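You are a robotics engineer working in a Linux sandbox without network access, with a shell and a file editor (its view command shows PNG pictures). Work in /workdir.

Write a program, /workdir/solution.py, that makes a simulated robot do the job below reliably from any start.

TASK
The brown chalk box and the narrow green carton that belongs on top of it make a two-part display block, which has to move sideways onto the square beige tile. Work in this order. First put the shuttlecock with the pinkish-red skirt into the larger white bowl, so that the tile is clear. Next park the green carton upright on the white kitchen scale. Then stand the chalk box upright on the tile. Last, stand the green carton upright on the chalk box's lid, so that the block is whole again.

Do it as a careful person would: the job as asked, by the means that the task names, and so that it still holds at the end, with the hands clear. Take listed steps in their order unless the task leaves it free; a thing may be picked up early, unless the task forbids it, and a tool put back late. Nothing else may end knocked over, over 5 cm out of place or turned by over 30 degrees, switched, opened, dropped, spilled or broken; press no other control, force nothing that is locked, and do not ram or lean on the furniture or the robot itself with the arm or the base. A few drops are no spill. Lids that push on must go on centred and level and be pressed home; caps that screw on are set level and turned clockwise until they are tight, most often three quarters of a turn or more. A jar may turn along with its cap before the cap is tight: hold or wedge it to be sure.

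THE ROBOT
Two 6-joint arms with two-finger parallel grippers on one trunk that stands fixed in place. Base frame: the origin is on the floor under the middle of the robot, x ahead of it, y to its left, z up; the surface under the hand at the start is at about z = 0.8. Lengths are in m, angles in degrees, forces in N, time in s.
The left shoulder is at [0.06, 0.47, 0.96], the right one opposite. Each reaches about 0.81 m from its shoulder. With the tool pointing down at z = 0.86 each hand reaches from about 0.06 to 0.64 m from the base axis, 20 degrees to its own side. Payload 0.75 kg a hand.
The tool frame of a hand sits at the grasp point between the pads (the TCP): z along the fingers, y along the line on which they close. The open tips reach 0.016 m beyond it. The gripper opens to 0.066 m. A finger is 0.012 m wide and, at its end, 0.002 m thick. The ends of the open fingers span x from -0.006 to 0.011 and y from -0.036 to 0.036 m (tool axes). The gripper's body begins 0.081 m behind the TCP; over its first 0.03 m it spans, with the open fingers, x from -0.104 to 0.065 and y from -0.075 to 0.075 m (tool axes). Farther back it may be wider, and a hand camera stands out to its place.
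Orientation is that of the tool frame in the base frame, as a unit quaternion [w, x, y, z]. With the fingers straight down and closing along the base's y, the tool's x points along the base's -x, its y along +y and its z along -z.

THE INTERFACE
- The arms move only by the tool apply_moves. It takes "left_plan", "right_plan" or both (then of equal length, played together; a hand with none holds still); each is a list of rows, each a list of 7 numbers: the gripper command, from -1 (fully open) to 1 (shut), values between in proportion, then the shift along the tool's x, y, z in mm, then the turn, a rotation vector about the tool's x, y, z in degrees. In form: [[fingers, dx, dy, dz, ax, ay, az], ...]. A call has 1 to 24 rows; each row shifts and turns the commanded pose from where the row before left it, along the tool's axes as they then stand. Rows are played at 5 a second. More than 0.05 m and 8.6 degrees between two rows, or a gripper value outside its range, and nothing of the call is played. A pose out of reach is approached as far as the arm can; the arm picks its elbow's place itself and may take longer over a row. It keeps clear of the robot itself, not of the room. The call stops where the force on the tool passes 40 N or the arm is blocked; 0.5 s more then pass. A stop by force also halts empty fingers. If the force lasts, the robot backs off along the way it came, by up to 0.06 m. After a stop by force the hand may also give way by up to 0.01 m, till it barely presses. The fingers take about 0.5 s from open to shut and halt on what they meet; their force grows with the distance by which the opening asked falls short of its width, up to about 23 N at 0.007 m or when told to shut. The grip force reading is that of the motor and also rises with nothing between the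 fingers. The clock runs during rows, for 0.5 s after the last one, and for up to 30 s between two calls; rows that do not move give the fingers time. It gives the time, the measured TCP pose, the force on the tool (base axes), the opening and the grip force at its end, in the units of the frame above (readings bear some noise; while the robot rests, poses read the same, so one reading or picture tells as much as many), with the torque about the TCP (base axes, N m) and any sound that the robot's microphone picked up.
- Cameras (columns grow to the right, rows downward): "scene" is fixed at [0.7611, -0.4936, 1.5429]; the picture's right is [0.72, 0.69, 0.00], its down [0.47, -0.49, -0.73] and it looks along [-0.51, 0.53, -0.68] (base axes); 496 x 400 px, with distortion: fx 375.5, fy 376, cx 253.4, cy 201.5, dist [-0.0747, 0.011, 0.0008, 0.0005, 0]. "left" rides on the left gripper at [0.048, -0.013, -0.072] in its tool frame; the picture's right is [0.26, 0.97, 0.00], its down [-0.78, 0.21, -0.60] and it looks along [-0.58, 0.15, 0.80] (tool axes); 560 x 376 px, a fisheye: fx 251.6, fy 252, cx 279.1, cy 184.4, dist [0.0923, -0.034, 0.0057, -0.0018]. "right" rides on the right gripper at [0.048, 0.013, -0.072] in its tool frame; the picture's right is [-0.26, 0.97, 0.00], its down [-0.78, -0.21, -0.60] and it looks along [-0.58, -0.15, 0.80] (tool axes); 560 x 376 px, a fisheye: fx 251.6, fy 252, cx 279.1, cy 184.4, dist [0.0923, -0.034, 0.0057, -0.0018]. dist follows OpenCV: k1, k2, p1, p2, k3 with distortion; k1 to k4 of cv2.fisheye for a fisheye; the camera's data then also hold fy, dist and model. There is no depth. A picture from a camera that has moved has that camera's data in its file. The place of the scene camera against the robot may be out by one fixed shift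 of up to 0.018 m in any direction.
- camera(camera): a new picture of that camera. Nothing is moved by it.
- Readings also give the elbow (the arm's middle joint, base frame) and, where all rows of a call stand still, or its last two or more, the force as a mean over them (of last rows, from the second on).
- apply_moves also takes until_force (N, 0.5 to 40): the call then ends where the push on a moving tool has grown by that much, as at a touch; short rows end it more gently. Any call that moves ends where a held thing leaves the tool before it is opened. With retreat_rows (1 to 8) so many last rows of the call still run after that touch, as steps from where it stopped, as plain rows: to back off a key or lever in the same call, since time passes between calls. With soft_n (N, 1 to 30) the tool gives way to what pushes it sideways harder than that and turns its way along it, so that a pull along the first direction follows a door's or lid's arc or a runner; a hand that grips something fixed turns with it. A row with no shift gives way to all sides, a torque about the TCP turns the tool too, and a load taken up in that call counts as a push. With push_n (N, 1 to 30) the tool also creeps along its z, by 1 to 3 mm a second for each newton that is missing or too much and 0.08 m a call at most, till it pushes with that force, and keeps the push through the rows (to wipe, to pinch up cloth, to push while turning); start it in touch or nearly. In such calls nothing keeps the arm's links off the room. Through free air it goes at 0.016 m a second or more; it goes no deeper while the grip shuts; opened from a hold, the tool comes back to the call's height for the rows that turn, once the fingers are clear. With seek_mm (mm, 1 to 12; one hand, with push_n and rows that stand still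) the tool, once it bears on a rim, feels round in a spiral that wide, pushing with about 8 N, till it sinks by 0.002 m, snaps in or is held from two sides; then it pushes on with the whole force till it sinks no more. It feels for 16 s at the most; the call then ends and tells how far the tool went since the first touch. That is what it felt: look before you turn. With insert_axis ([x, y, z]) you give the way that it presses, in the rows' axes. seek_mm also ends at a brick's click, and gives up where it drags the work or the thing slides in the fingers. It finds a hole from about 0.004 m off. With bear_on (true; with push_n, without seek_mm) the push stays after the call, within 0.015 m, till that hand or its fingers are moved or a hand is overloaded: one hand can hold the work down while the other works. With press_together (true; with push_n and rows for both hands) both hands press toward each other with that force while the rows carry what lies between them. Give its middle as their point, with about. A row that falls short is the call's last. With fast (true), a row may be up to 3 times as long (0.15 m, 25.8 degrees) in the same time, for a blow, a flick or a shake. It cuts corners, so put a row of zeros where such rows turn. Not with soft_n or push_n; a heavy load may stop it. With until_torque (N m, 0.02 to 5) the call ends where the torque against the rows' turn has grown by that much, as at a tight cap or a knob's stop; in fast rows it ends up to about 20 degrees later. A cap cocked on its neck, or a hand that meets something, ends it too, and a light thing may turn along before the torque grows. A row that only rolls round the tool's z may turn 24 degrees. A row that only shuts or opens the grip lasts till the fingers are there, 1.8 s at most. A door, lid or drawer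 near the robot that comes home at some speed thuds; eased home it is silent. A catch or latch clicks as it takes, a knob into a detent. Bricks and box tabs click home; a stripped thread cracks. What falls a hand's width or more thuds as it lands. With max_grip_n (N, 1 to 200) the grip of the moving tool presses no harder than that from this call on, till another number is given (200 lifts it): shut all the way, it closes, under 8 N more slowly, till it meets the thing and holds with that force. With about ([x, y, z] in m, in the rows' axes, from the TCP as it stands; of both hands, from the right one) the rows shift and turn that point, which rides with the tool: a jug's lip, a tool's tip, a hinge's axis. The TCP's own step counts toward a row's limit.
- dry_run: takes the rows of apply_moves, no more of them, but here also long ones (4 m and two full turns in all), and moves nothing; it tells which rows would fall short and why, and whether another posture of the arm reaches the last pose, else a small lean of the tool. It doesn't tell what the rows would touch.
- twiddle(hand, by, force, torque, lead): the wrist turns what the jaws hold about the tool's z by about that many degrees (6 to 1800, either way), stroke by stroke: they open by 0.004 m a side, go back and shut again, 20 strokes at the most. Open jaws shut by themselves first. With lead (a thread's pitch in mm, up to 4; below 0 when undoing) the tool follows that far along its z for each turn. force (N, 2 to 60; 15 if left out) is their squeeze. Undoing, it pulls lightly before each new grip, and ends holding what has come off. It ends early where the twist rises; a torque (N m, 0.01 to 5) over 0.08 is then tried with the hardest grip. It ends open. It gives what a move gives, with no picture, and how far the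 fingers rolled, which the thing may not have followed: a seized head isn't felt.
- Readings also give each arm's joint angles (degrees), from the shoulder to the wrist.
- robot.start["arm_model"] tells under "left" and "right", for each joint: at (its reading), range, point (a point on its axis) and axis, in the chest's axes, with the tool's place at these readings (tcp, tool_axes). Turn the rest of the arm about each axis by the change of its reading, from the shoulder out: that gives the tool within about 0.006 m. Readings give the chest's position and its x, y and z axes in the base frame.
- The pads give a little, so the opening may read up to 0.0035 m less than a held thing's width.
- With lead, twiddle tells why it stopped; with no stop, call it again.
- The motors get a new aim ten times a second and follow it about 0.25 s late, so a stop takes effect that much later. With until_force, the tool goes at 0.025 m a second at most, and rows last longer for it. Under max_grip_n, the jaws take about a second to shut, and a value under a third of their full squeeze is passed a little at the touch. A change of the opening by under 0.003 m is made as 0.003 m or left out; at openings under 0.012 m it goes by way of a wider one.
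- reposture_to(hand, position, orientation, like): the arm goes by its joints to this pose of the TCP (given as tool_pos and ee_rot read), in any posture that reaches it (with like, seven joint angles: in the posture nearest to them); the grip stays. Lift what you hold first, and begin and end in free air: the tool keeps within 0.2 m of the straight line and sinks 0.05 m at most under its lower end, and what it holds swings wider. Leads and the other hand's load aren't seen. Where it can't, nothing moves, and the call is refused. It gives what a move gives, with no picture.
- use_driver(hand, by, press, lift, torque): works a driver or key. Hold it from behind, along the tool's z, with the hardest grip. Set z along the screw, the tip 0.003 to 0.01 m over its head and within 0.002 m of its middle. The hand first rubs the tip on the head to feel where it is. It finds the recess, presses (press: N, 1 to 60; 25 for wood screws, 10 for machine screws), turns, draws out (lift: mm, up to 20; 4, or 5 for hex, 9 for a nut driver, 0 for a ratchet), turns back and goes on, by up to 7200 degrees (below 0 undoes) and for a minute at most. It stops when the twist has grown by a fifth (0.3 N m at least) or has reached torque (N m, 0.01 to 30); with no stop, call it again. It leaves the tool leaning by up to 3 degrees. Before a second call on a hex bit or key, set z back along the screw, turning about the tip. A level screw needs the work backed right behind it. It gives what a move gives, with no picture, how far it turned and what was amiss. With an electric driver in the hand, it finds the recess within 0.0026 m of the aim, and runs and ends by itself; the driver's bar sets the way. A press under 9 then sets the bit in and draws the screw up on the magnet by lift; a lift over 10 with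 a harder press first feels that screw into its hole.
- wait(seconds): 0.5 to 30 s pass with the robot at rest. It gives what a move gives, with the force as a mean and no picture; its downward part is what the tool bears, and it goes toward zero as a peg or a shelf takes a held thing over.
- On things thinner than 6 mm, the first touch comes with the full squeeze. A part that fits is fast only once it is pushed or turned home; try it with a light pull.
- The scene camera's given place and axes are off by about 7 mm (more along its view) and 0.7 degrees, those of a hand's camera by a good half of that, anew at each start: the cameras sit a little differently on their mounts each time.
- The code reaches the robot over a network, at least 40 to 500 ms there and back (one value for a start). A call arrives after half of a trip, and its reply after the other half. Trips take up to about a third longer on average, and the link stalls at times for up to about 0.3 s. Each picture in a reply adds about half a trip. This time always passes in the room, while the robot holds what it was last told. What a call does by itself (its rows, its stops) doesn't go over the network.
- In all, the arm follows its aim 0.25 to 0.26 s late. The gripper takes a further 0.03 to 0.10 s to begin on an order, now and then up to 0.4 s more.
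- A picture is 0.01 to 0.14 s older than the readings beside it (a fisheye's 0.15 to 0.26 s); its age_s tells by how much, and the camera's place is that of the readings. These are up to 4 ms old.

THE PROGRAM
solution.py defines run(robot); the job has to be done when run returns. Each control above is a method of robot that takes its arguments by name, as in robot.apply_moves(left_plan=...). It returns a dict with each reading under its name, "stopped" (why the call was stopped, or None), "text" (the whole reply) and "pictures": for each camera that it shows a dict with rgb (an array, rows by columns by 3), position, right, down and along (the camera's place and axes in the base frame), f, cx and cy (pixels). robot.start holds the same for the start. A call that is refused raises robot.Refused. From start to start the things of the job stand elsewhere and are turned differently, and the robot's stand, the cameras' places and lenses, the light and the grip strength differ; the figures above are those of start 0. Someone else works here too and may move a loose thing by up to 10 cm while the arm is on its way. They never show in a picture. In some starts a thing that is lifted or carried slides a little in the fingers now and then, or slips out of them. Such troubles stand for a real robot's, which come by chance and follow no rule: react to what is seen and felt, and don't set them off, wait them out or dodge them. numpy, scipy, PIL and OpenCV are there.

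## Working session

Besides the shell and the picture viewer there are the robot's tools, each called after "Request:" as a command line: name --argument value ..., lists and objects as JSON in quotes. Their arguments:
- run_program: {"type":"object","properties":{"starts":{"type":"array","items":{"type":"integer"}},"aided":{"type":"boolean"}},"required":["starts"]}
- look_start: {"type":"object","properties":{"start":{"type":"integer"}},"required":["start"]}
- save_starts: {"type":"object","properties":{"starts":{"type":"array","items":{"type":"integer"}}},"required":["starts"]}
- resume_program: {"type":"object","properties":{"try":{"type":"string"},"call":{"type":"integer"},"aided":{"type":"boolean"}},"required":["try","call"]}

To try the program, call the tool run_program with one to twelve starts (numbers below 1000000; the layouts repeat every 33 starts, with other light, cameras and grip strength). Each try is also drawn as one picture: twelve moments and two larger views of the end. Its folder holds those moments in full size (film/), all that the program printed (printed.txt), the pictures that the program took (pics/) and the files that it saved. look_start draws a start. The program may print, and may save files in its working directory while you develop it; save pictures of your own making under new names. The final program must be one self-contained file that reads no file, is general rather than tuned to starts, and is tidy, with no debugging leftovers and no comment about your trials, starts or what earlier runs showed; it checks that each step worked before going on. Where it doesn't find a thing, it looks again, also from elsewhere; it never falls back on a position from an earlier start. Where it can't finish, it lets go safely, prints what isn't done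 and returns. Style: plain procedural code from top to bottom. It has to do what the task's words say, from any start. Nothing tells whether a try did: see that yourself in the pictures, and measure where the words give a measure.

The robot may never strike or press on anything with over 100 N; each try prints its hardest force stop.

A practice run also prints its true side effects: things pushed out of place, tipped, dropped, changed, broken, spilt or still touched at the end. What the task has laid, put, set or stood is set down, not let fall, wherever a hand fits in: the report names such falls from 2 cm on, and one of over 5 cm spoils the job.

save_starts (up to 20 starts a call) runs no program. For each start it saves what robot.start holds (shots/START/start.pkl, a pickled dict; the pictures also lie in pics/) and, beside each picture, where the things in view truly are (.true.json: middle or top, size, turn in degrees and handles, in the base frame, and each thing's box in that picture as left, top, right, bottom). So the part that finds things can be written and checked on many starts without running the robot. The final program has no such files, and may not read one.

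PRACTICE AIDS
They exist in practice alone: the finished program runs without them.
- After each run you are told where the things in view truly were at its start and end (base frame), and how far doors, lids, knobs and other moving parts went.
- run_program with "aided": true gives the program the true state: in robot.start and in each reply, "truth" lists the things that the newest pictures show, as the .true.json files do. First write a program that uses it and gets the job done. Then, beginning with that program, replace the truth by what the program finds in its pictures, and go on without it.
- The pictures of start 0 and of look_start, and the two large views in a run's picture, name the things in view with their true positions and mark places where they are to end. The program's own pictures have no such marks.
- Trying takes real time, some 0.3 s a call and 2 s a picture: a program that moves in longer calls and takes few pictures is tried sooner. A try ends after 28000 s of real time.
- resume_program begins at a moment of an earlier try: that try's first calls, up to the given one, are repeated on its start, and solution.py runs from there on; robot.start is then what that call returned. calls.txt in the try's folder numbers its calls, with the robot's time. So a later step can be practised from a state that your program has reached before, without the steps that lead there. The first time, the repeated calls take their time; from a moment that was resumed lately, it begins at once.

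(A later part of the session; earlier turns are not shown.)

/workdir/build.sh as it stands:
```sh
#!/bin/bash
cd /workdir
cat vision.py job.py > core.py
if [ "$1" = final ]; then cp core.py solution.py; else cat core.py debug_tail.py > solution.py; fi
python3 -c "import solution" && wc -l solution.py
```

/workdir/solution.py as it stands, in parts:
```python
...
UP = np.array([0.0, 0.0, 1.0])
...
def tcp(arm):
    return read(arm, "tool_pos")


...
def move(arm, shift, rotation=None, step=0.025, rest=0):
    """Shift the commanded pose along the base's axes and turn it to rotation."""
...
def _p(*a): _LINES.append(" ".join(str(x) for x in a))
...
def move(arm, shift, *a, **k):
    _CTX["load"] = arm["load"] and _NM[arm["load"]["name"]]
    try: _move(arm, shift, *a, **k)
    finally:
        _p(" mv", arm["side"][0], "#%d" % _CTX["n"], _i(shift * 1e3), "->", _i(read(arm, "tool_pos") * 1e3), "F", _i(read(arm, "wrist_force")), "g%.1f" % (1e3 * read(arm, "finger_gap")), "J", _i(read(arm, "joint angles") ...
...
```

View /workdir/v/a.png

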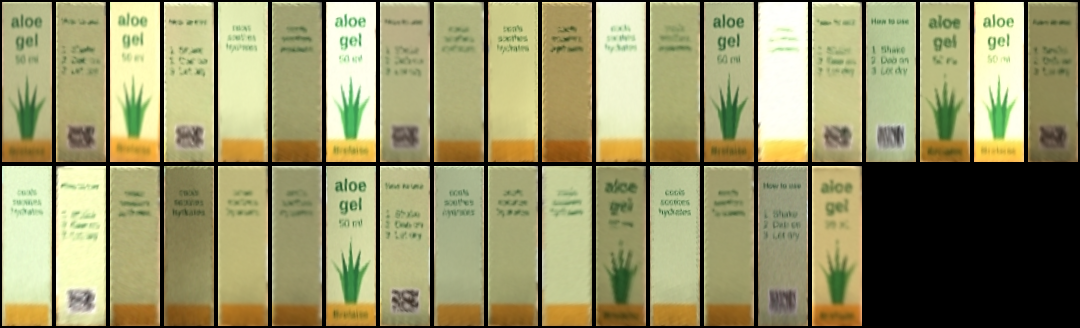

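```bash
cd /workdir && cat > inject2.py <<'EOF'

# fault injection: the thing leaves the fingers after lift-off, once for each step
_take, _DONE = take, set()
def take(arm, name, *a, **k):
    _take(arm, name, *a, **k)
    key = (name, round(arm["load"]["from"][2], 1) if name == "carton" else 0)
    if key not in _DONE:
        _DONE.add(key)
        if name == "shuttlecock":
            rng = np.random.default_rng(int(abs(tcp(arm)).sum() * 1e5))
            move(arm, np.array([*(rng.uniform(0, 0.7) * (arm["known"]["bowl"]["p"] - tcp(arm)))[:2], 0.05]))
        arm["reply"] = arm["robot"].apply_moves(**{arm["side"] + "_plan": [[float(2 * (1 - (arm["load"]["gap"] + 0.008) / 0.066) - 1), 0, 0, 0, 0, 0, 0]] * 2})
        move(arm, 0.06 * UP)
        _p("INJECT drop", name)
        raise RuntimeError("injected drop")
EOF
./build.sh && cat inject2.py >> solution.py && python3 -c "import solution"
```

```text
960 solution.py
```

Request:
run_program --starts '[75,76,77,78,79,80]' --aided true

```text
start 75: the program ran to its end; ended at 247 s after 180 calls; force stops 0; side effects: none; picture: runs/016_start75/film.png
truly, at the start (base frame, m): pink shuttlecock middle [0.311, -0.112, 0.831], turned -84.0 degrees; mixing bowl middle [0.403, -0.26, 0.834], turned 171.0 degrees; gel carton middle [0.367, 0.096, 0.986], turned 112.0 degrees; kitchen scale pan top [0.368, 0.3, 0.818], turned -90.0 degrees; chalk box middle [0.367, 0.096, 0.858], turned 112.0 degrees; swatch tile middle [0.35, -0.08, 0.806], turned -90.0 degrees; chalk box lid middle [0.367, 0.096, 0.918], turned to -0.0 degrees (shut 0.0, open 170.0); gel carton lid middle [0.367, 0.096, 1.055], turned to -0.0 degrees (shut 0.0, open 170.0); kitchen scale tare button middle [0.264,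 0.245, 0.819], slid to -0.0 (shut 0.0, open 0.002); kitchen scale middle [0.35, 0.3, 0.809], turned -90.0 degrees
truly, at the end (base frame, m): pink shuttlecock middle [0.409, -0.259, 0.838], turned -74.0 degrees; mixing bowl middle [0.403, -0.26, 0.834], turned 171.0 degrees; gel carton middle [0.35, -0.081, 0.998], turned 122.0 degrees; kitchen scale pan top [0.368, 0.3, 0.818], turned -90.0 degrees; chalk box middle [0.348, -0.081, 0.87], turned 118.0 degrees; swatch tile middle [0.35, -0.08, 0.806], turned -90.0 degrees; chalk box lid middle [0.349, -0.081, 0.93], turned to -0.0 degrees (shut 0.0, open 170.0); gel carton lid middle [0.351, -0.081, 1.067], turned to -0.0 degrees (shut 0.0, open 170.0); kitchen scale tare button middle [0.264, 0.245, 0.819], slid to -0.0 (shut 0.0, open 0.002); lid middle [0.305, -0.62, 0.848], turned -90.0 degrees; aloe gel jar middle [0.305, -0.62, 0.825], turned -90.0 degrees; kitchen scale middle [0.35, 0.3, 0.809], turned -90.0 degrees
truly, parts that move: chalk box lid turns from 0 (shut) to 170 (open) degrees: -0 at the start, -0 to -0 on the way, -0 at the end; gel carton lid turns from 0 (shut) to 170 (open) degrees: -0 at the start, -0.1 to 0.4 on the way, -0 at the end; kitchen scale tare button slides from 0 (shut) to 2 (open) mm: -0 at the start, -0 to -0 on the way, -0 at the end
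#18 put shuttlecock in bowl: injected drop
#67 park carton on scale: injected drop
#106 stand box on tile: -1.0030303030303025 is not a number from -1 to 1
#155 stand carton on box: injected drop
#179 Done.

start 76: the program ran to its end; ended at 161 s after 74 calls; force stops 0; side effects: none; picture: runs/016_start76/film.png
truly, at the start (base frame, m): pink shuttlecock middle [0.311, -0.062, 0.831], turned -84.0 degrees; mixing bowl middle [0.409, -0.202, 0.834], turned -87.0 degrees; gel carton middle [0.445, 0.126, 0.986], turned -85.0 degrees; kitchen scale pan top [0.368, 0.35, 0.818], turned -90.0 degrees; chalk box middle [0.445, 0.126, 0.858], turned -85.0 degrees; swatch tile middle [0.35, -0.03, 0.806], turned -90.0 degrees; chalk box lid middle [0.445, 0.126, 0.918], turned to -0.0 degrees (shut 0.0, open 170.0); gel carton lid middle [0.444, 0.126, 1.055], turned to -0.0 degrees (shut 0.0, open 170.0); kitchen scale tare button middle [0.264, 0.295, 0.819], slid to -0.0 (shut 0.0, open 0.002); kitchen scale middle [0.35, 0.35, 0.809], turned -90.0 degrees
truly, at the end (base frame, m): pink shuttlecock middle [0.337, -0.14, 0.821], turned 128.0 degrees; mixing bowl middle [0.393, -0.193, 0.834], turned -103.0 degrees; gel carton middle [0.445, 0.126, 0.986], turned -85.0 degrees; kitchen scale pan top [0.368, 0.35, 0.818], turned -90.0 degrees; chalk box middle [0.445, 0.126, 0.858], turned -85.0 degrees; swatch tile middle [0.35, -0.03, 0.806], turned -90.0 degrees; chalk box lid middle [0.445, 0.126, 0.918], turned to -0.0 degrees (shut 0.0, open 170.0); gel carton lid middle [0.444, 0.126, 1.055], turned to -0.0 degrees (shut 0.0, open 170.0); kitchen scale tare button middle [0.264, 0.295, 0.819], slid to -0.0 (shut 0.0, open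 0.002); kitchen scale middle [0.35, 0.35, 0.809], turned -90.0 degrees
truly, parts that move: chalk box lid turns from 0 (shut) to 170 (open) degrees: -0 at the start, -0 to -0 on the way, -0 at the end; gel carton lid turns from 0 (shut) to 170 (open) degrees: -0 at the start, -0 to -0 on the way, -0 at the end; kitchen scale tare button slides from 0 (shut) to 2 (open) mm: -0 at the start, -0 to -0 on the way, -0 at the end
#18 put shuttlecock in bowl: injected drop
#37 put shuttlecock in bowl: the fingers have missed the shuttlecock
#53 put shuttlecock in bowl: the fingers have missed the shuttlecock
#69 put shuttlecock in bowl: the fingers have missed the shuttlecock
#74 Not done: put shuttlecock in bowl, park carton on scale, stand box on tile, stand carton on box

start 77: the program ran to its end; ended at 300 s after 206 calls; force stops 0; side effects: none; picture: runs/016_start77/film.png
truly, at the start (base frame, m): pink shuttlecock middle [0.311, -0.062, 0.831], turned -84.0 degrees; mixing bowl middle [0.41, -0.302, 0.834], turned -35.0 degrees; gel carton middle [0.482, 0.19, 0.986], turned -155.0 degrees; kitchen scale pan top [0.368, 0.35, 0.818], turned -90.0 degrees; chalk box middle [0.482, 0.19, 0.858], turned -155.0 degrees; swatch tile middle [0.35, -0.03, 0.806], turned -90.0 degrees; chalk box lid middle [0.482, 0.19, 0.918], turned to -0.0 degrees (shut 0.0, open 170.0); gel carton lid middle [0.482, 0.19, 1.055], turned to -0.0 degrees (shut 0.0, open 170.0); kitchen scale tare button middle [0.264, 0.295, 0.819], slid to -0.0 (shut 0.0, open 0.002); kitchen scale middle [0.35, 0.35, 0.809], turned -90.0 degrees
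truly, at the end (base frame, m): pink shuttlecock middle [0.412, -0.301, 0.838], turned -100.0 degrees; mixing bowl middle [0.41, -0.302, 0.834], turned -35.0 degrees; gel carton middle [0.355, -0.037, 0.998], turned -148.0 degrees; kitchen scale pan top [0.368, 0.35, 0.818], turned -90.0 degrees; chalk box middle [0.352, -0.034, 0.87], turned 121.0 degrees; swatch tile middle [0.35, -0.03, 0.806], turned -90.0 degrees; chalk box lid middle [0.353, -0.034, 0.93], turned to -0.0 degrees (shut 0.0, open 170.0); gel carton lid middle [0.355, -0.037, 1.067], turned to -0.0 degrees (shut 0.0, open 170.0); kitchen scale tare button middle [0.264, 0.295, 0.819], slid to -0.0 (shut 0.0, open 0.002); kitchen scale middle [0.35, 0.35, 0.809], turned -90.0 degrees; lid middle [0.305, -0.57, 0.848], turned -90.0 degrees; aloe gel jar middle [0.305, -0.57, 0.825], turned -90.0 degrees; blue shuttlecock middle [0.654, -0.368, 0.821], turned 25.0 degrees
truly, parts that move: chalk box lid turns from 0 (shut) to 170 (open) degrees: -0 at the start, -0 to -0 on the way, -0 at the end; gel carton lid turns from 0 (shut) to 170 (open) degrees: -0 at the start, -0 to -0 on the way, -0 at the end; kitchen scale tare button slides from 0 (shut) to 2 (open) mm: -0 at the start, -0 to -0 on the way, -0 at the end; after sun lotion pump bottle pump slides from 0 (shut) to 13 (open) mm: -0 at the start, -0 to -0 on the way, -0 at the end
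#18 put shuttlecock in bowl: injected drop
#68 park carton on scale: injected drop
#113 stand box on tile: -1.0030303030303025 is not a number from -1 to 1
#156 stand carton on box: injected drop
#205 Done.

start 78: the program ran to its end; ended at 446 s after 255 calls; force stops 0; side effects: none; picture: runs/016_start78/film.png
truly, at the start (base frame, m): pink shuttlecock middle [0.361, -0.062, 0.831], turned -84.0 degrees; mixing bowl middle [0.446, -0.275, 0.834], turned 19.0 degrees; gel carton middle [0.497, 0.162, 0.986], turned -120.0 degrees; kitchen scale pan top [0.418, 0.35, 0.818], turned -90.0 degrees; chalk box middle [0.497, 0.162, 0.858], turned -120.0 degrees; swatch tile middle [0.4, -0.03, 0.806], turned -90.0 degrees; chalk box lid middle [0.497, 0.162, 0.918], turned to -0.0 degrees (shut 0.0, open 170.0); gel carton lid middle [0.497, 0.162, 1.055], turned to -0.0 degrees (shut 0.0, open 170.0); kitchen scale tare button middle [0.314, 0.295, 0.819], slid to -0.0 (shut 0.0, open 0.002); kitchen scale middle [0.4, 0.35, 0.809], turned -90.0 degrees
truly, at the end (base frame, m): pink shuttlecock middle [0.469, -0.29, 0.838], turned -85.0 degrees; mixing bowl middle [0.468, -0.294, 0.834], turned 27.0 degrees; gel carton middle [0.404, -0.026, 0.998], turned -158.0 degrees; kitchen scale pan top [0.418, 0.35, 0.818], turned -90.0 degrees; chalk box middle [0.403, -0.029, 0.87], turned -65.0 degrees; swatch tile middle [0.4, -0.03, 0.806], turned -90.0 degrees; chalk box lid middle [0.402, -0.029, 0.93], turned to -0.0 degrees (shut 0.0, open 170.0); gel carton lid middle [0.404, -0.025, 1.067], turned to -0.0 degrees (shut 0.0, open 170.0); kitchen scale tare button middle [0.314, 0.295, 0.819], slid to -0.0 (shut 0.0, open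 0.002); lid middle [0.355, -0.57, 0.848], turned -90.0 degrees; aloe gel jar middle [0.355, -0.57, 0.825], turned -90.0 degrees; kitchen scale middle [0.4, 0.35, 0.809], turned -90.0 degrees; blue shuttlecock middle [0.704, -0.368, 0.821], turned 25.0 degrees
truly, parts that move: chalk box lid turns from 0 (shut) to 170 (open) degrees: -0 at the start, -0 to -0 on the way, -0 at the end; gel carton lid turns from 0 (shut) to 170 (open) degrees: -0 at the start, -0 to -0 on the way, -0 at the end; kitchen scale tare button slides from 0 (shut) to 2 (open) mm: -0 at the start, -0 to -0 on the way, -0 at the end
#18 put shuttlecock in bowl: injected drop
#37 put shuttlecock in bowl: the fingers have missed the shuttlecock
#40 JUMP mixing bowl [0.445, -0.245, 0.848] 16.0 -> [0.449, -0.266, 0.834] 30.0 tilt 0
#52 JUMP mixing bowl [0.448, -0.263, 0.848] 21.0 -> [0.443, -0.251, 0.858] 19.0 tilt 59
#53 JUMP mixing bowl [0.443, -0.251, 0.858] 19.0 -> [0.437, -0.233, 0.869] 18.0 tilt 76
#53 put shuttlecock in bowl: the fingers have missed the shuttlecock
#56 JUMP mixing bowl [0.438, -0.239, 0.868] 18.0 -> [0.468, -0.294, 0.834] 27.0 tilt 0
#98 park carton on scale: injected drop
#147 stand box on tile: injected drop
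#230 stand carton on box: injected drop
#255 Done.

start 79: the program ran to its end; ended at 369 s after 193 calls; force stops 0; side effects: none; picture: runs/016_start79/film.png
truly, at the start (base frame, m): pink shuttlecock middle [0.311, -0.062, 0.831], turned -84.0 degrees; mixing bowl middle [0.442, -0.239, 0.834], turned 43.0 degrees; gel carton middle [0.394, 0.158, 0.986], turned 92.0 degrees; kitchen scale pan top [0.368, 0.35, 0.818], turned -90.0 degrees; chalk box middle [0.394, 0.158, 0.858], turned 92.0 degrees; swatch tile middle [0.35, -0.03, 0.806], turned -90.0 degrees; chalk box lid middle [0.395, 0.158, 0.918], turned to -0.0 degrees (shut 0.0, open 170.0); gel carton lid middle [0.395, 0.158, 1.055], turned to -0.0 degrees (shut 0.0, open 170.0); kitchen scale tare button middle [0.264, 0.295, 0.819], slid to -0.0 (shut 0.0, open 0.002); kitchen scale middle [0.35, 0.35, 0.809], turned -90.0 degrees
truly, at the end (base frame, m): pink shuttlecock middle [0.445, -0.237, 0.838], turned -88.0 degrees; mixing bowl middle [0.442, -0.239, 0.834], turned 43.0 degrees; gel carton middle [0.352, -0.036, 0.998], turned 111.0 degrees; kitchen scale pan top [0.368, 0.35, 0.818], turned -90.0 degrees; chalk box middle [0.35, -0.038, 0.87], turned 117.0 degrees; swatch tile middle [0.35, -0.031, 0.806], turned -90.0 degrees; chalk box lid middle [0.351, -0.038, 0.93], turned to -0.0 degrees (shut 0.0, open 170.0); gel carton lid middle [0.352, -0.036, 1.067], turned to -0.0 degrees (shut 0.0, open 170.0); lid middle [0.305, -0.57, 0.848], turned -90.0 degrees; aloe gel jar middle [0.305, -0.57, 0.825], turned -90.0 degrees; kitchen scale tare button middle [0.264, 0.295, 0.819], slid to -0.0 (shut 0.0, open 0.002); blue shuttlecock middle [0.655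, -0.368, 0.821], turned 25.0 degrees; kitchen scale middle [0.35, 0.35, 0.809], turned -90.0 degrees
truly, parts that move: chalk box lid turns from 0 (shut) to 170 (open) degrees: -0 at the start, -0 to -0 on the way, -0 at the end; gel carton lid turns from 0 (shut) to 170 (open) degrees: -0 at the start, -0.1 to 0.1 on the way, -0 at the end; kitchen scale tare button slides from 0 (shut) to 2 (open) mm: -0 at the start, -0 to -0 on the way, -0 at the end
#18 put shuttlecock in bowl: injected drop
#67 park carton on scale: injected drop
#107 stand box on tile: injected drop
#170 stand carton on box: injected drop
#193 Done.

start 80: the program ran to its end; ended at 184 s after 154 calls; force stops 0; side effects: none; picture: runs/016_start80/film.png
truly, at the start (base frame, m): pink shuttlecock middle [0.311, -0.012, 0.831], turned -84.0 degrees; mixing bowl middle [0.478, -0.194, 0.834], turned -40.0 degrees; gel carton middle [0.368, 0.235, 0.986], turned 41.0 degrees; kitchen scale pan top [0.368, 0.4, 0.818], turned -90.0 degrees; chalk box middle [0.368, 0.235, 0.858], turned 41.0 degrees; swatch tile middle [0.35, 0.02, 0.806], turned -90.0 degrees; chalk box lid middle [0.368, 0.235, 0.918], turned to -0.0 degrees (shut 0.0, open 170.0); gel carton lid middle [0.368, 0.235, 1.055], turned to -0.0 degrees (shut 0.0, open 170.0); lid middle [0.305, -0.52, 0.848], turned -90.0 degrees; kitchen scale tare button middle [0.264, 0.345, 0.819], slid to -0.0 (shut 0.0, open 0.002); kitchen scale middle [0.35, 0.4, 0.809], turned -90.0 degrees; aloe gel jar middle [0.305, -0.52, 0.825], turned -90.0 degrees; makeup brush middle [0.32, -0.68, 0.816], turned -70.0 degrees; water mist bottle middle [0.48, -0.75, 0.912], turned -90.0 degrees
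truly, at the end (base frame, m): pink shuttlecock middle [0.355, -0.102, 0.821], turned 117.0 degrees; mixing bowl middle [0.488, -0.098, 0.834], turned -30.0 degrees; gel carton middle [0.368, 0.235, 0.986], turned 41.0 degrees; kitchen scale pan top [0.368, 0.4, 0.818], turned -90.0 degrees; chalk box middle [0.368, 0.235, 0.858], turned 41.0 degrees; swatch tile middle [0.35, 0.02, 0.806], turned -90.0 degrees; chalk box lid middle [0.368, 0.235, 0.918], turned to -0.0 degrees (shut 0.0, open 170.0); gel carton lid middle [0.368, 0.235, 1.055], turned to -0.0 degrees (shut 0.0, open 170.0); kitchen scale tare button middle [0.264, 0.345, 0.819], slid to -0.0 (shut 0.0, open 0.002); lid middle [0.305, -0.52, 0.848], turned -90.0 degrees
truly, parts that move: chalk box lid turns from 0 (shut) to 170 (open) degrees: -0 at the start, -0 to -0 on the way, -0 at the end; gel carton lid turns from 0 (shut) to 170 (open) degrees: -0 at the start, -0 to -0 on the way, -0 at the end; kitchen scale tare button slides from 0 (shut) to 2 (open) mm: -0 at the start, -0 to -0 on the way, -0 at the end; water mist bottle trigger turns from 0 (shut) to 20 (open) degrees: -0 at the start, -0 to -0 on the way, -0 at the end
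#18 put shuttlecock in bowl: injected drop
#30 JUMP mixing bowl [0.478, -0.194, 0.834] -40.0 -> [0.473, -0.097, 0.834] -40.0 tilt 0
#41 put shuttlecock in bowl: the bowl is not where it was
#51 put shuttlecock in bowl: the bowl is not to be seen
#60 put shuttlecock in bowl: the bowl is not to be seen
#154 Not done: put shuttlecock in bowl, park carton on scale, stand box on tile, stand carton on box
```

```bash
cd /workdir && sed -n '22,100p' runs/016_start80/log.txt | cut -c1-190
```

```text
 mv r #20 [0 0 0] -> [365 -44 998] F [-1 -2 -7] g65.7 J [58 -11 87 36] N0 
 mv r #21 [-21 -29 114] -> [346 -71 1112] F [-1 -1 -9] g65.7 J [40 -11 107 33] N0 
 mv r #22 [-76 -107 0] -> [270 -176 1124] F [8 12 8] g65.7 J [82 -11 95 37] N0 
 mv r #23 [188 -23 -155] -> [453 -206 975] F [-13 -9 -2] g65.7 J [85 -5 68 3] N0 
FIND 4 r r0.12 lean [ 0.8 -0.4] bowl [480 -194 800] -179/0 e1.00 f0.74 sh0.99 m1.32 err [2 0 0] 0 
 mv r #25 [0 0 107] -> [456 -204 1080] F [-14 -10 -8] g65.7 J [65 -5 88 1] N0 
 mv r #26 [-216 94 60] -> [240 -106 1128] F [1 0 -8] g65.7 J [72 -10 94 36] N0 
FIND 5 r r0.24 lean [0.1 0.3] shuttlecock [370 -92 799] 29/0 e0.93 f0.96 sh1.00 m1.15 err [39 23 -3] 169 
 mv r #28 [103 -1 -180] -> [345 -109 967] F [0 3 6] g65.7 J [88 -5 67 26] N0 
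FIND 6 r r0.12 lean [ 0.2 -0.7] shuttlecock [372 -92 797] 29/0 e0.84 f0.98 sh0.90 m1.16 err [41 23 -5] 169 
!! JUMP mixing bowl [0.478, -0.194, 0.834] -40.0 -> [0.473, -0.097, 0.834] -40.0 tilt 0
 mv r #30 [23 15 -91] -> [370 -96 876] F [1 1 4] g65.7 J [90 -5 55 25] N0  {bowl [473 -97 834] -40/0}
FIND 7 r r0.12 lean [ 1.4 -1.6] shuttlecock [372 -90 797] 29/0 e0.75 f0.92 sh0.60 m1.07 err [41 25 -5] 169 
 mv r #32 [2 5 -26] -> [372 -91 850] F [1 1 6] g65.7 J [90 -5 52 26] N0 
 mv r #33 [0 1 -7] -> [372 -90 844] F [2 2 6] g65.7 J [90 -5 51 26] N0 
 mv r #34 [1 0 -8] -> [372 -89 837] F [1 1 7] g65.7 J [90 -5 50 26] N0 
 mv r #35 [1 -1 -17] -> [371 -90 819] F [-4 -6 2] g65.7 J [91 -5 48 26] N0  {bowl [476 -95 834] -41/0}
 mv r #36 [0 0 0] -> [371 -91 818] F [-6 -5 3] g31.2 J [91 -5 48 26] N16 
 mv r #37 [0 0 52] -> [368 -95 848] F [0 -1 -10] g31.2 J [89 -5 55 26] N16  {shuttl [346 -106 852] 116/82}
 mv r #38 [0 0 22] -> [368 -95 870] F [0 -1 -9] g31.2 J [88 -5 59 25] N15  {shuttl [345 -106 874] 116/82}
 mv r #39 [0 0 62] -> [371 -93 932] F [0 0 -8] g31.2 J [81 -4 69 24] N15  {shuttl [348 -104 937] 116/82}
 mv r #40 [45 0 28] -> [416 -91 977] F [-14 -14 -6] g31.2 J [65 -4 80 19] N16  {shuttl [393 -102 981] 117/82}
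FIND 8 r r0.12 lean [ 1.6 -1.1] bowl [494 -213 799] -178/0 e0.10 f-0.81 sh0.74 m-0.12 err [18 -118 -1] -0 REJECTED
!! put shuttlecock in bowl: the bowl is not where it was
 mv r #42 [0 0 0] -> [417 -91 977] F [-12 -14 -4] g31.2 J [65 -4 80 19] N16 
 mv r #43 [-25 -26 135] -> [395 -114 1095] F [0 0 -9] g31.2 J [46 -4 103 18] N15  {shuttl [372 -125 1100] 116/80}
 mv r #44 [-3 -3 17] -> [390 -118 1119] F [-6 -8 -11] g31.2 J [41 -4 107 18] N16  {shuttl [367 -129 1124] 116/81}
 mv r #45 [-84 -90 0] -> [308 -206 1124] F [11 11 8] g31.2 J [81 -4 96 19] N15  {shuttl [285 -217 1129] 117/81}
 mv r #46 [-27 -154 -4] -> [280 -361 1126] F [8 6 6] g31.2 J [102 -2 95 2] N15  {shuttl [256 -371 1131] 113/82}
FIND 9 r r0.24 lean [ 1.8 -0.8] bowl [474 -77 800] -2/0 e0.79 f0.25 sh0.03 m0.08 err [-2 18 0] -0 REJECTED
 mv r #48 [-80 181 44] -> [193 -184 1170] F [-4 -11 -12] g31.2 J [78 -8 106 52] N16  {shuttl [168 -190 1175] 103/83}
FIND 10 r r0.24 lean [ 1.4 -1.6] bowl [380 -170 800] 0/0 e0.00 f0.00 sh0.00 m0.10 err [-96 -75 0] 0 REJECTED
 mv r #50 [47 74 -30] -> [242 -112 1138] F [-6 -12 -9] g31.0 J [67 -6 101 35] N16  {shuttl [219 -124 1143] 117/82}
FIND 11 r r0.24 lean [ 2. -1.] bowl [627 -92 800] 22/0 e0.96 f0.23 sh0.08 m0.25 err [151 3 0] 0 REJECTED
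!! put shuttlecock in bowl: the bowl is not to be seen
 mv r #52 [0 0 0] -> [242 -111 1138] F [-4 -8 -4] g31.0 J [66 -6 101 34] N15 
 mv r #53 [0 0 32] -> [242 -110 1170] F [-7 -15 -14] g31.0 J [56 -6 108 34] N16  {shuttl [219 -122 1175] 118/82}
 mv r #54 [-20 -39 0] -> [225 -141 1164] F [7 15 11] g31.0 J [67 -6 106 34] N16  {shuttl [202 -154 1169] 118/81}
 mv r #55 [-25 -39 6] -> [200 -180 1172] F [6 14 9] g31.0 J [75 -8 107 51] N16  {shuttl [175 -186 1176] 103/83}
FIND 12 r r0.24 lean [ 1.4 -1.6] bowl [380 -170 800] 0/0 e0.00 f0.00 sh0.00 m0.10 err [-96 -75 0] 0 REJECTED
 mv r #57 [40 70 -32] -> [236 -119 1144] F [-6 -13 -10] g31.0 J [67 -6 102 35] N15  {shuttl [214 -131 1149] 118/82}
FIND 13 r r0.24 lean [ 1.  -1.4] bowl [649 -20 800] -2/0 e0.50 f-0.35 sh0.22 m0.16 err [173 75 0] -0 REJECTED
 mv r #59 [44 -241 -24] -> [284 -357 1120] F [8 7 8] g30.6 J [102 -1 94 2] N14  {shuttl [261 -367 1125] 113/82}
FIND 14 r r0.24 lean [ 1.4 -1.9] bowl [480 -73 800] -13/0 e0.71 f-0.03 sh0.03 m0.06 err [4 22 0] -0 REJECTED
!! put shuttlecock in bowl: the bowl is not to be seen
 mv r #61 [0 0 0] -> [284 -357 1120] F [8 6 7] g30.6 J [103 -1 94 2] N14 
 mv r #62 [0 0 32] -> [281 -359 1153] F [-8 -4 -10] g30.6 J [96 -1 100 2] N14  {shuttl [257 -369 1158] 113/83}
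 mv r #63 [64 235 0] -> [346 -122 1152] F [-12 -18 -16] g30.6 J [46 -4 108 21] N14  {shuttl [323 -134 1157] 117/82}
 mv r #64 [26 31 -4] -> [369 -91 1149] F [-5 -7 -4] g30.6 J [14 -5 122 20] N14  {shuttl [346 -103 1154] 117/82}
 mv r #65 [0 0 -4] -> [374 -86 1129] F [10 13 2] g30.6 J [18 -5 120 20] N14  {shuttl [351 -98 1134] 117/81}
 mv r #66 [0 0 -4] -> [375 -86 1125] F [15 19 12] g30.6 J [22 -5 117 20] N13  {shuttl [352 -98 1131] 117/81}
 mv r #67 [0 0 -4] -> [375 -86 1121] F [18 23 14] g30.6 J [26 -4 115 21] N14  {shuttl [352 -98 1127] 117/81}
 mv r #68 [0 0 -4] -> [374 -87 1117] F [18 24 15] g30.6 J [31 -4 112 21] N14  {shuttl [351 -99 1123] 117/81}
 mv r #69 [0 0 -4] -> [375 -86 1113] F [20 24 15] g30.6 J [32 -4 111 21] N14  {shuttl [352 -98 1119] 117/81}
 mv r #70 [0 0 -4] -> [374 -86 1108] F [19 24 14] g30.6 J [35 -4 109 21] N14  {shuttl [351 -98 1114] 117/81}
 mv r #71 [0 0 -4] -> [374 -87 1105] F [18 24 14] g30.6 J [38 -4 108 21] N14  {shuttl [351 -99 1111] 117/81}
 mv r #72 [0 0 -4] -> [374 -87 1101] F [19 24 14] g30.6 J [40 -4 106 22] N13  {shuttl [351 -99 1107] 117/81}
 mv r #73 [0 0 -4] -> [374 -86 1097] F [18 23 13] g30.6 J [41 -4 105 22] N13  {shuttl [351 -98 1102] 117/81}
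 mv r #74 [0 0 -4] -> [374 -87 1093] F [16 23 12] g30.6 J [43 -4 104 22] N14  {shuttl [351 -98 1099] 117/81}
 mv r #75 [0 0 -4] -> [375 -87 1089] F [17 23 12] g30.6 J [44 -4 103 22] N14  {shuttl [351 -98 1095] 117/81}
 mv r #76 [0 0 -4] -> [375 -86 1085] F [17 24 12] g30.6 J [45 -4 102 22] N14  {shuttl [352 -98 1091] 117/81}
 mv r #77 [0 0 -4] -> [375 -86 1081] F [17 22 11] g30.6 J [47 -4 101 22] N14  {shuttl [352 -98 1087] 117/81}
 mv r #78 [0 0 -4] -> [375 -87 1077] F [17 23 11] g30.6 J [48 -4 100 22] N14  {shuttl [352 -98 1083] 117/81}
 mv r #79 [0 0 -4] -> [375 -87 1073] F [17 21 10] g30.6 J [50 -4 99 22] N14  {shuttl [352 -99 1079] 117/81}
 mv r #80 [0 0 -4] -> [375 -88 1070] F [16 20 9] g30.6 J [51 -4 98 22] N14  {shuttl [352 -99 1076] 117/81}
 mv r #81 [0 0 -4] -> [375 -88 1066] F [17 21 9] g30.6 J [52 -4 97 22] N14  {shuttl [352 -99 1072] 117/81}
 mv r #82 [0 0 -4] -> [374 -88 1062] F [16 19 8] g30.6 J [54 -4 96 22] N14  {shuttl [352 -100 1067] 117/81}
 mv r #83 [0 0 -4] -> [375 -88 1057] F [16 22 10] g30.6 J [55 -4 95 22] N13  {shuttl [352 -100 1063] 117/81}
 mv r #84 [0 0 -4] -> [375 -88 1053] F [15 21 8] g30.6 J [56 -4 94 22] N13  {shuttl [352 -100 1059] 117/81}
 mv r #85 [0 0 -4] -> [375 -88 1050] F [15 19 8] g30.6 J [57 -4 93 22] N14  {shuttl [352 -100 1055] 117/81}
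 mv r #86 [0 0 -4] -> [375 -88 1045] F [16 20 8] g30.6 J [58 -4 93 22] N14  {shuttl [352 -100 1051] 117/81}
 mv r #87 [0 0 -4] -> [375 -89 1041] F [15 20 7] g30.6 J [59 -4 92 22] N14  {shuttl [352 -100 1046] 117/81}
 mv r #88 [0 0 -4] -> [374 -90 1037] F [16 20 8] g30.6 J [60 -4 91 22] N14  {shuttl [352 -101 1043] 117/81}
 mv r #89 [0 0 -4] -> [375 -90 1033] F [14 20 6] g30.6 J [61 -4 90 22] N14  {shuttl [352 -101 1039] 117/81}
 mv r #90 [0 0 -4] -> [374 -90 1030] F [15 19 7] g30.6 J [62 -4 89 22] N13  {shuttl [352 -101 1036] 117/81}
 mv r #91 [0 0 -4] -> [375 -90 1026] F [14 19 6] g30.6 J [63 -4 88 22] N14  {shuttl [352 -101 1032] 117/81}
 mv r #92 [0 0 -4] -> [375 -90 1021] F [15 19 5] g30.6 J [64 -4 87 22] N13  {shuttl [352 -101 1027] 117/81}
 mv r #93 [0 0 -4] -> [375 -90 1018] F [14 18 5] g30.6 J [64 -4 87 22] N14  {shuttl [352 -101 1024] 117/81}
 mv r #94 [0 0 -4] -> [375 -90 1015] F [14 19 6] g30.6 J [65 -4 86 22] N14  {shuttl [352 -101 1020] 117/81}
```

View /workdir/runs/016_start80/film.png

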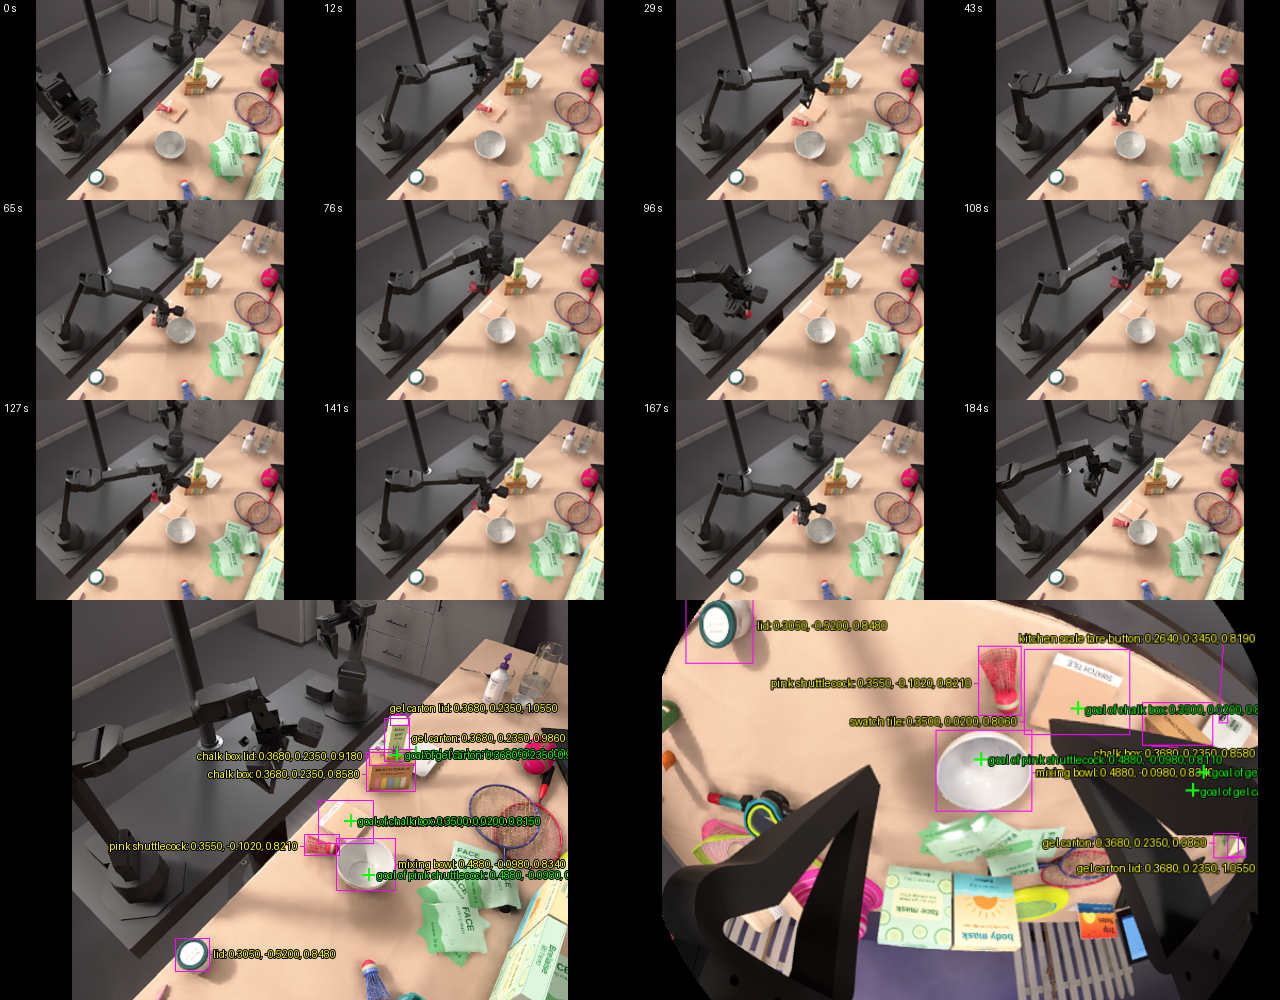

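```bash
cd /workdir && python3 vl.py 3 0.75 016_start80:3,8,9,10,11,13
```

```text
016_start80 3 r shuttl err [-1  6 -5] 2 lean [2.9 3.5] e0.75 f0.98 sh0.75 m1.07
016_start80 8 r   bowl err [  18 -118   -1] -0 lean [ 1.6 -1.1] e0.10 f-0.81 sh0.74 m-0.12
016_start80 9 r   bowl err [-2 18  0] -0 lean [ 1.8 -0.8] e0.79 f0.25 sh0.03 m0.08
016_start80 10 r   bowl err [-96 -75   0] 0 lean [ 1.4 -1.6] e0.00 f0.00 sh0.00 m0.10
016_start80 11 r   bowl err [151   3   0] 0 lean [ 2. -1.] e0.96 f0.23 sh0.08 m0.25
016_start80 13 r   bowl err [173  75   0] -0 lean [ 1.  -1.4] e0.50 f-0.35 sh0.22 m0.16
```

View /workdir/v/a.png

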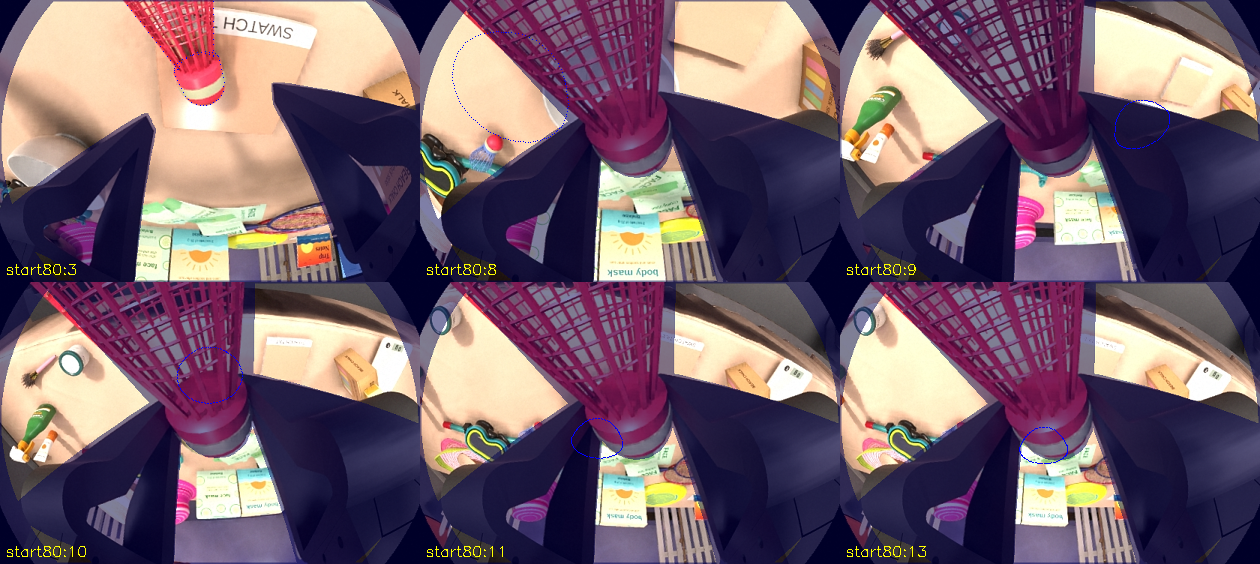

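```bash
cd /workdir && sed -n '18,48p' runs/016_start76/log.txt | cut -c1-170; echo; sed -n '26,72p' runs/016_start78/log.txt | cut -c1-170;  python3 vl.py 3 0.75 016_start76:5,6,7 016_start78:5,6,7
```

```text
 mv r #18 [0 0 60] -> [348 -90 994] F [2 3 -6] g6.7 J [77 -8 77 36] N0  {shuttl [324 -131 821] 117/84} {shuttl [340 -160 821] 106/84}
INJECT drop shuttlecock
!! put shuttlecock in bowl: injected drop
 mv r #19 [0 0 0] -> [348 -89 995] F [0 1 -7] g0.0 J [77 -8 77 36] N5 
 mv r #20 [0 0 0] -> [348 -89 996] F [4 7 -3] g66.0 J [77 -8 77 36] N0 
 mv r #21 [0 0 116] -> [347 -91 1128] F [-11 -17 -13] g66.0 J [49 -8 101 33] N0 
 mv r #22 [-70 -92 0] -> [280 -179 1121] F [8 11 8] g66.0 J [83 -8 93 35] N0 
 mv r #23 [108 -32 -151] -> [386 -214 979] F [-1 1 6] g66.0 J [100 -2 64 2] N0 
FIND 4 r r0.12 lean [-0.3  0.1] bowl [408 -201 799] -12/0 e1.00 f0.96 sh0.91 m1.32 err [-1 1 -1] 0 
 mv r #25 [0 0 103] -> [388 -213 1065] F [0 1 -8] g66.0 J [84 -2 82 1] N0 
 mv r #26 [0 0 17] -> [388 -213 1084] F [-2 -1 -8] g66.0 J [80 -2 85 1] N0 
 mv r #27 [-148 103 55] -> [237 -114 1152] F [-4 -14 -12] g66.0 J [72 -9 94 36] N0 
FIND 5 r r0.24 lean [-0.1 -1. ] shuttlecock [363 -144 799] 37/0 e0.89 f0.94 sh1.00 m1.11 err [43 26 -3] -172 
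 mv r #29 [102 -49 -203] -> [341 -158 954] F [1 2 7] g66.0 J [101 -1 61 12] N0 
FIND 6 r r0.12 lean [ 0.4 -2. ] shuttlecock [364 -144 795] 37/0 e0.64 f0.89 sh0.84 m0.96 err [44 26 -7] -172 
 mv r #31 [20 11 -79] -> [359 -147 872] F [-4 -2 4] g66.0 J [102 -1 50 11] N0 
FIND 7 r r0.12 lean [ 0.4 -2.2] shuttlecock [362 -146 798] 37/0 e0.70 f0.92 sh0.62 m1.01 err [42 25 -4] -172 
 mv r #33 [3 1 -22] -> [365 -144 852] F [0 1 5] g66.0 J [102 -1 47 11] N0 
 mv r #34 [-2 -2 -9] -> [364 -146 844] F [2 1 5] g66.0 J [103 -1 46 11] N0 
 mv r #35 [-1 0 -7] -> [363 -146 837] F [2 2 6] g66.0 J [104 -1 44 11] N0 
 mv r #36 [-1 0 -16] -> [366 -145 832] F [1 -2 19] g66.0 J [104 -1 42 11] N0  {shuttl [337 -156 821] 113/84} {bowl [406 -199 837] -88/6}
 mv r #37 [0 0 0] -> [370 -148 831] F [2 -4 19] g51.0 J [104 -1 42 10] N14  {bowl [406 -199 834] -90/0}
!! put shuttlecock in bowl: the fingers have missed the shuttlecock
 mv r #38 [0 0 0] -> [370 -148 831] F [1 -4 18] g51.0 J [104 -1 42 10] N13 
 mv r #39 [0 0 0] -> [370 -148 831] F [3 2 0] g65.8 J [104 -2 42 10] N0  {shuttl [336 -151 821] 118/84}
 mv r #40 [0 0 281] -> [362 -148 1087] F [-4 -2 -8] g65.8 J [70 -1 91 10] N0  {shuttl [333 -148 821] 119/83}
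 mv r #41 [0 0 25] -> [360 -150 1121] F [-11 -12 -12] g65.8 J [64 -1 96 10] N0 
 mv r #42 [-53 -57 0] -> [310 -204 1116] F [11 10 7] g65.8 J [83 0 92 10] N0 
 mv r #43 [82 -9 -147] -> [389 -214 980] F [1 2 6] g65.8 J [97 2 67 -1] N0 
FIND 8 r r0.12 lean [-0.3  0.2] bowl [404 -198 799] -13/0 e1.00 f0.96 sh0.93 m1.32 err [-2 1 -1] 0 
 mv r #45 [-51 50 -32] -> [339 -164 948] F [0 -1 6] g65.8 J [104 -2 58 13] N0 

FIND 4 r r0.12 lean [ 0.1 -0.3] bowl [445 -273 800] 3/0 e0.99 f0.64 sh1.00 m1.31 err [-1 2 0] 0 
 mv r #25 [0 0 104] -> [417 -281 1063] F [-1 1 -8] g65.7 J [88 -3 81 1] N0 
 mv r #26 [0 0 19] -> [418 -281 1085] F [-3 0 -9] g65.7 J [84 -3 84 1] N0 
 mv r #27 [-178 171 55] -> [239 -115 1152] F [-4 -14 -13] g65.7 J [72 -9 95 36] N0 
FIND 5 r r0.24 lean [-3.6 -3.6] shuttlecock [429 -199 811] 22/0 e0.89 f0.95 sh1.00 m1.11 err [15 -18 9] 4 
 mv r #29 [161 -95 -191] -> [400 -204 965] F [2 2 6] g65.7 J [96 3 64 14] N0 
FIND 6 r r0.12 lean [-3.6 -2.5] shuttlecock [419 -186 799] 21/0 e0.80 f0.99 sh0.86 m1.12 err [5 -5 -3] 3 
 mv r #31 [14 16 -86] -> [416 -190 879] F [2 0 6] g65.7 J [100 3 50 15] N0 
FIND 7 r r0.12 lean [-3.3 -2.8] shuttlecock [418 -181 798] 21/0 e0.73 f0.99 sh0.60 m1.05 err [4 0 -4] 3 
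 mv r #33 [2 9 -28] -> [418 -181 851] F [-4 -3 6] g65.7 J [100 2 46 16] N0  {bowl [443 -268 840] 18/11}
 mv r #34 [0 0 -8] -> [418 -179 845] F [-2 -2 7] g65.7 J [100 3 45 16] N0  {bowl [442 -263 843] 18/18}
 mv r #35 [0 -2 -8] -> [419 -179 838] F [3 2 7] g65.7 J [101 3 44 16] N0  {shuttl [389 -178 821] -76/83} {bowl [439 -256 846] 17/28}
 mv r #36 [-1 -2 -17] -> [419 -178 831] F [0 2 24] g66.0 J [101 3 42 16] N0  {shuttl [388 -171 821] -76/83} {bowl [437 -250 847] 17/36}
 mv r #37 [0 0 0] -> [422 -179 832] F [-2 -1 22] g61.2 J [102 2 41 16] N14  {shuttl [391 -173 821] -77/83} {bowl [445 -246 848] 17/37}
!! put shuttlecock in bowl: the fingers have missed the shuttlecock
 mv r #38 [0 0 0] -> [422 -179 833] F [1 1 22] g60.0 J [102 2 41 15] N15 
 mv r #39 [0 0 0] -> [422 -177 832] F [2 3 18] g66.0 J [102 3 41 15] N0  {shuttl [390 -170 821] -76/83}
!! JUMP mixing bowl [0.445, -0.245, 0.848] 16.0 -> [0.449, -0.266, 0.834] 30.0 tilt 0
 mv r #40 [0 0 281] -> [415 -184 1085] F [-7 -4 -9] g66.0 J [68 2 89 17] N0  {shuttl [383 -177 821] -78/84} {bowl [449 -266 834] 30/0}
 mv r #41 [0 0 27] -> [413 -186 1120] F [-16 -10 -12] g66.0 J [61 2 95 17] N0 
 mv r #42 [-73 -58 0] -> [346 -241 1114] F [11 10 9] g66.0 J [85 2 90 17] N0 
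 mv r #43 [82 -41 -144] -> [425 -281 982] F [2 2 7] g66.0 J [100 6 66 -4] N0 
FIND 8 r r0.12 lean [-0.1 -0.3] bowl [450 -264 801] 11/0 e0.98 f0.70 sh1.00 m1.30 err [1 2 1] -0 
 mv r #45 [-35 90 -34] -> [388 -196 944] F [-10 -10 -1] g66.0 J [100 -3 61 22] N0 
FIND 9 r r0.12 lean [-0.2  0.2] shuttlecock [405 -167 796] 18/0 e0.80 f0.99 sh0.89 m1.12 err [2 1 -6] -7 
 mv r #47 [12 27 -68] -> [400 -164 881] F [-7 -5 7] g65.7 J [99 -5 51 29] N0  {bowl [448 -262 838] 27/7}
FIND 10 r r0.12 lean [-0.1 -1.4] shuttlecock [407 -169 797] 17/0 e0.73 f0.98 sh0.70 m1.05 err [4 -1 -5] -8 
 mv r #49 [7 -5 -31] -> [408 -164 851] F [1 5 8] g65.7 J [99 -5 46 28] N0  {bowl [450 -268 847] 20/36}
 mv r #50 [-1 -5 -8] -> [409 -172 842] F [2 3 6] g66.0 J [101 -5 45 28] N0 
 mv r #51 [-2 3 -5] -> [409 -172 836] F [4 2 5] g66.0 J [101 -6 44 28] N0  {bowl [448 -263 848] 21/45}
!! JUMP mixing bowl [0.448, -0.263, 0.848] 21.0 -> [0.443, -0.251, 0.858] 19.0 tilt 59
 mv r #52 [-2 3 -15] -> [409 -167 831] F [1 2 17] g66.0 J [101 -6 42 30] N0  {bowl [443 -251 858] 19/59}
!! JUMP mixing bowl [0.443, -0.251, 0.858] 19.0 -> [0.437, -0.233, 0.869] 18.0 tilt 76
 mv r #53 [0 0 0] -> [409 -168 826] F [1 -1 14] g55.5 J [101 -6 42 29] N14  {bowl [437 -233 869] 18/76}
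!! put shuttlecock in bowl: the fingers have missed the shuttlecock
 mv r #54 [0 0 0] -> [409 -168 826] F [1 0 14] g55.2 J [101 -6 42 29] N13 
 mv r #55 [0 0 0] -> [409 -167 828] F [-3 -2 3] g66.0 J [101 -6 42 29] N0  {bowl [438 -239 868] 18/74}
!! JUMP mixing bowl [0.438, -0.239, 0.868] 18.0 -> [0.468, -0.294, 0.834] 27.0 tilt 0
 mv r #56 [0 0 285] -> [404 -172 1092] F [-8 -7 -10] g66.0 J [66 -4 91 25] N0  {bowl [468 -294 834] 27/0}
 mv r #57 [0 0 20] -> [403 -173 1118] F [-16 -13 -13] g66.0 J [61 -4 95 24] N0 
 mv r #58 [-71 -61 0] -> [337 -231 1114] F [11 8 9] g66.0 J [85 -4 90 25] N0 
 mv r #59 [95 -42 -143] -> [428 -273 981] F [2 2 7] g66.0 J [98 1 66 -1] N0 
FIND 11 r r0.12 lean [-0.3  0. ] bowl [466 -293 799] -12/0 e0.98 f0.68 sh0.98 m1.20 err [-2 1 -1] 0 
 mv r #61 [-50 95 -34] -> [377 -181 943] F [-9 -11 -2] g66.0 J [99 -4 61 28] N0 
FIND 12 r r0.12 lean [-0.9 -0.9] shuttlecock [406 -170 798] 18/0 e0.82 f0.98 sh0.94 m1.14 err [3 -2 -4] -7 
 mv r #63 [25 10 -65] -> [399 -169 878] F [-12 -9 1] g66.0 J [99 -3 52 27] N0 
FIND 13 r r0.12 lean [-1.2 -1.5] shuttlecock [407 -170 798] 17/0 e0.76 f0.99 sh0.79 m1.08 err [4 -2 -4] -8 
016_start76 5 r shuttl err [45 22 -3] -172 lean [-0.1 -1. ] e0.89 f0.94 sh1.00 m1.11
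016_start76 6 r shuttl err [46 22 -7] -172 lean [ 0.4 -2. ] e0.64 f0.89 sh0.84 m0.96
016_start76 7 r shuttl err [44 20 -4] -172 lean [ 0.4 -2.2] e0.70 f0.92 sh0.62 m1.01
016_start78 5 r shuttl err [ 14 -13   9] 4 lean [-3.6 -3.6] e0.89 f0.95 sh1.00 m1.11
016_start78 6 r shuttl err [ 4  0 -3] 3 lean [-3.6 -2.5] e0.80 f0.99 sh0.86 m1.12
016_start78 7 r shuttl err [ 3  5 -4] 3 lean [-3.3 -2.8] e0.73 f0.99 sh0.60 m1.05
```

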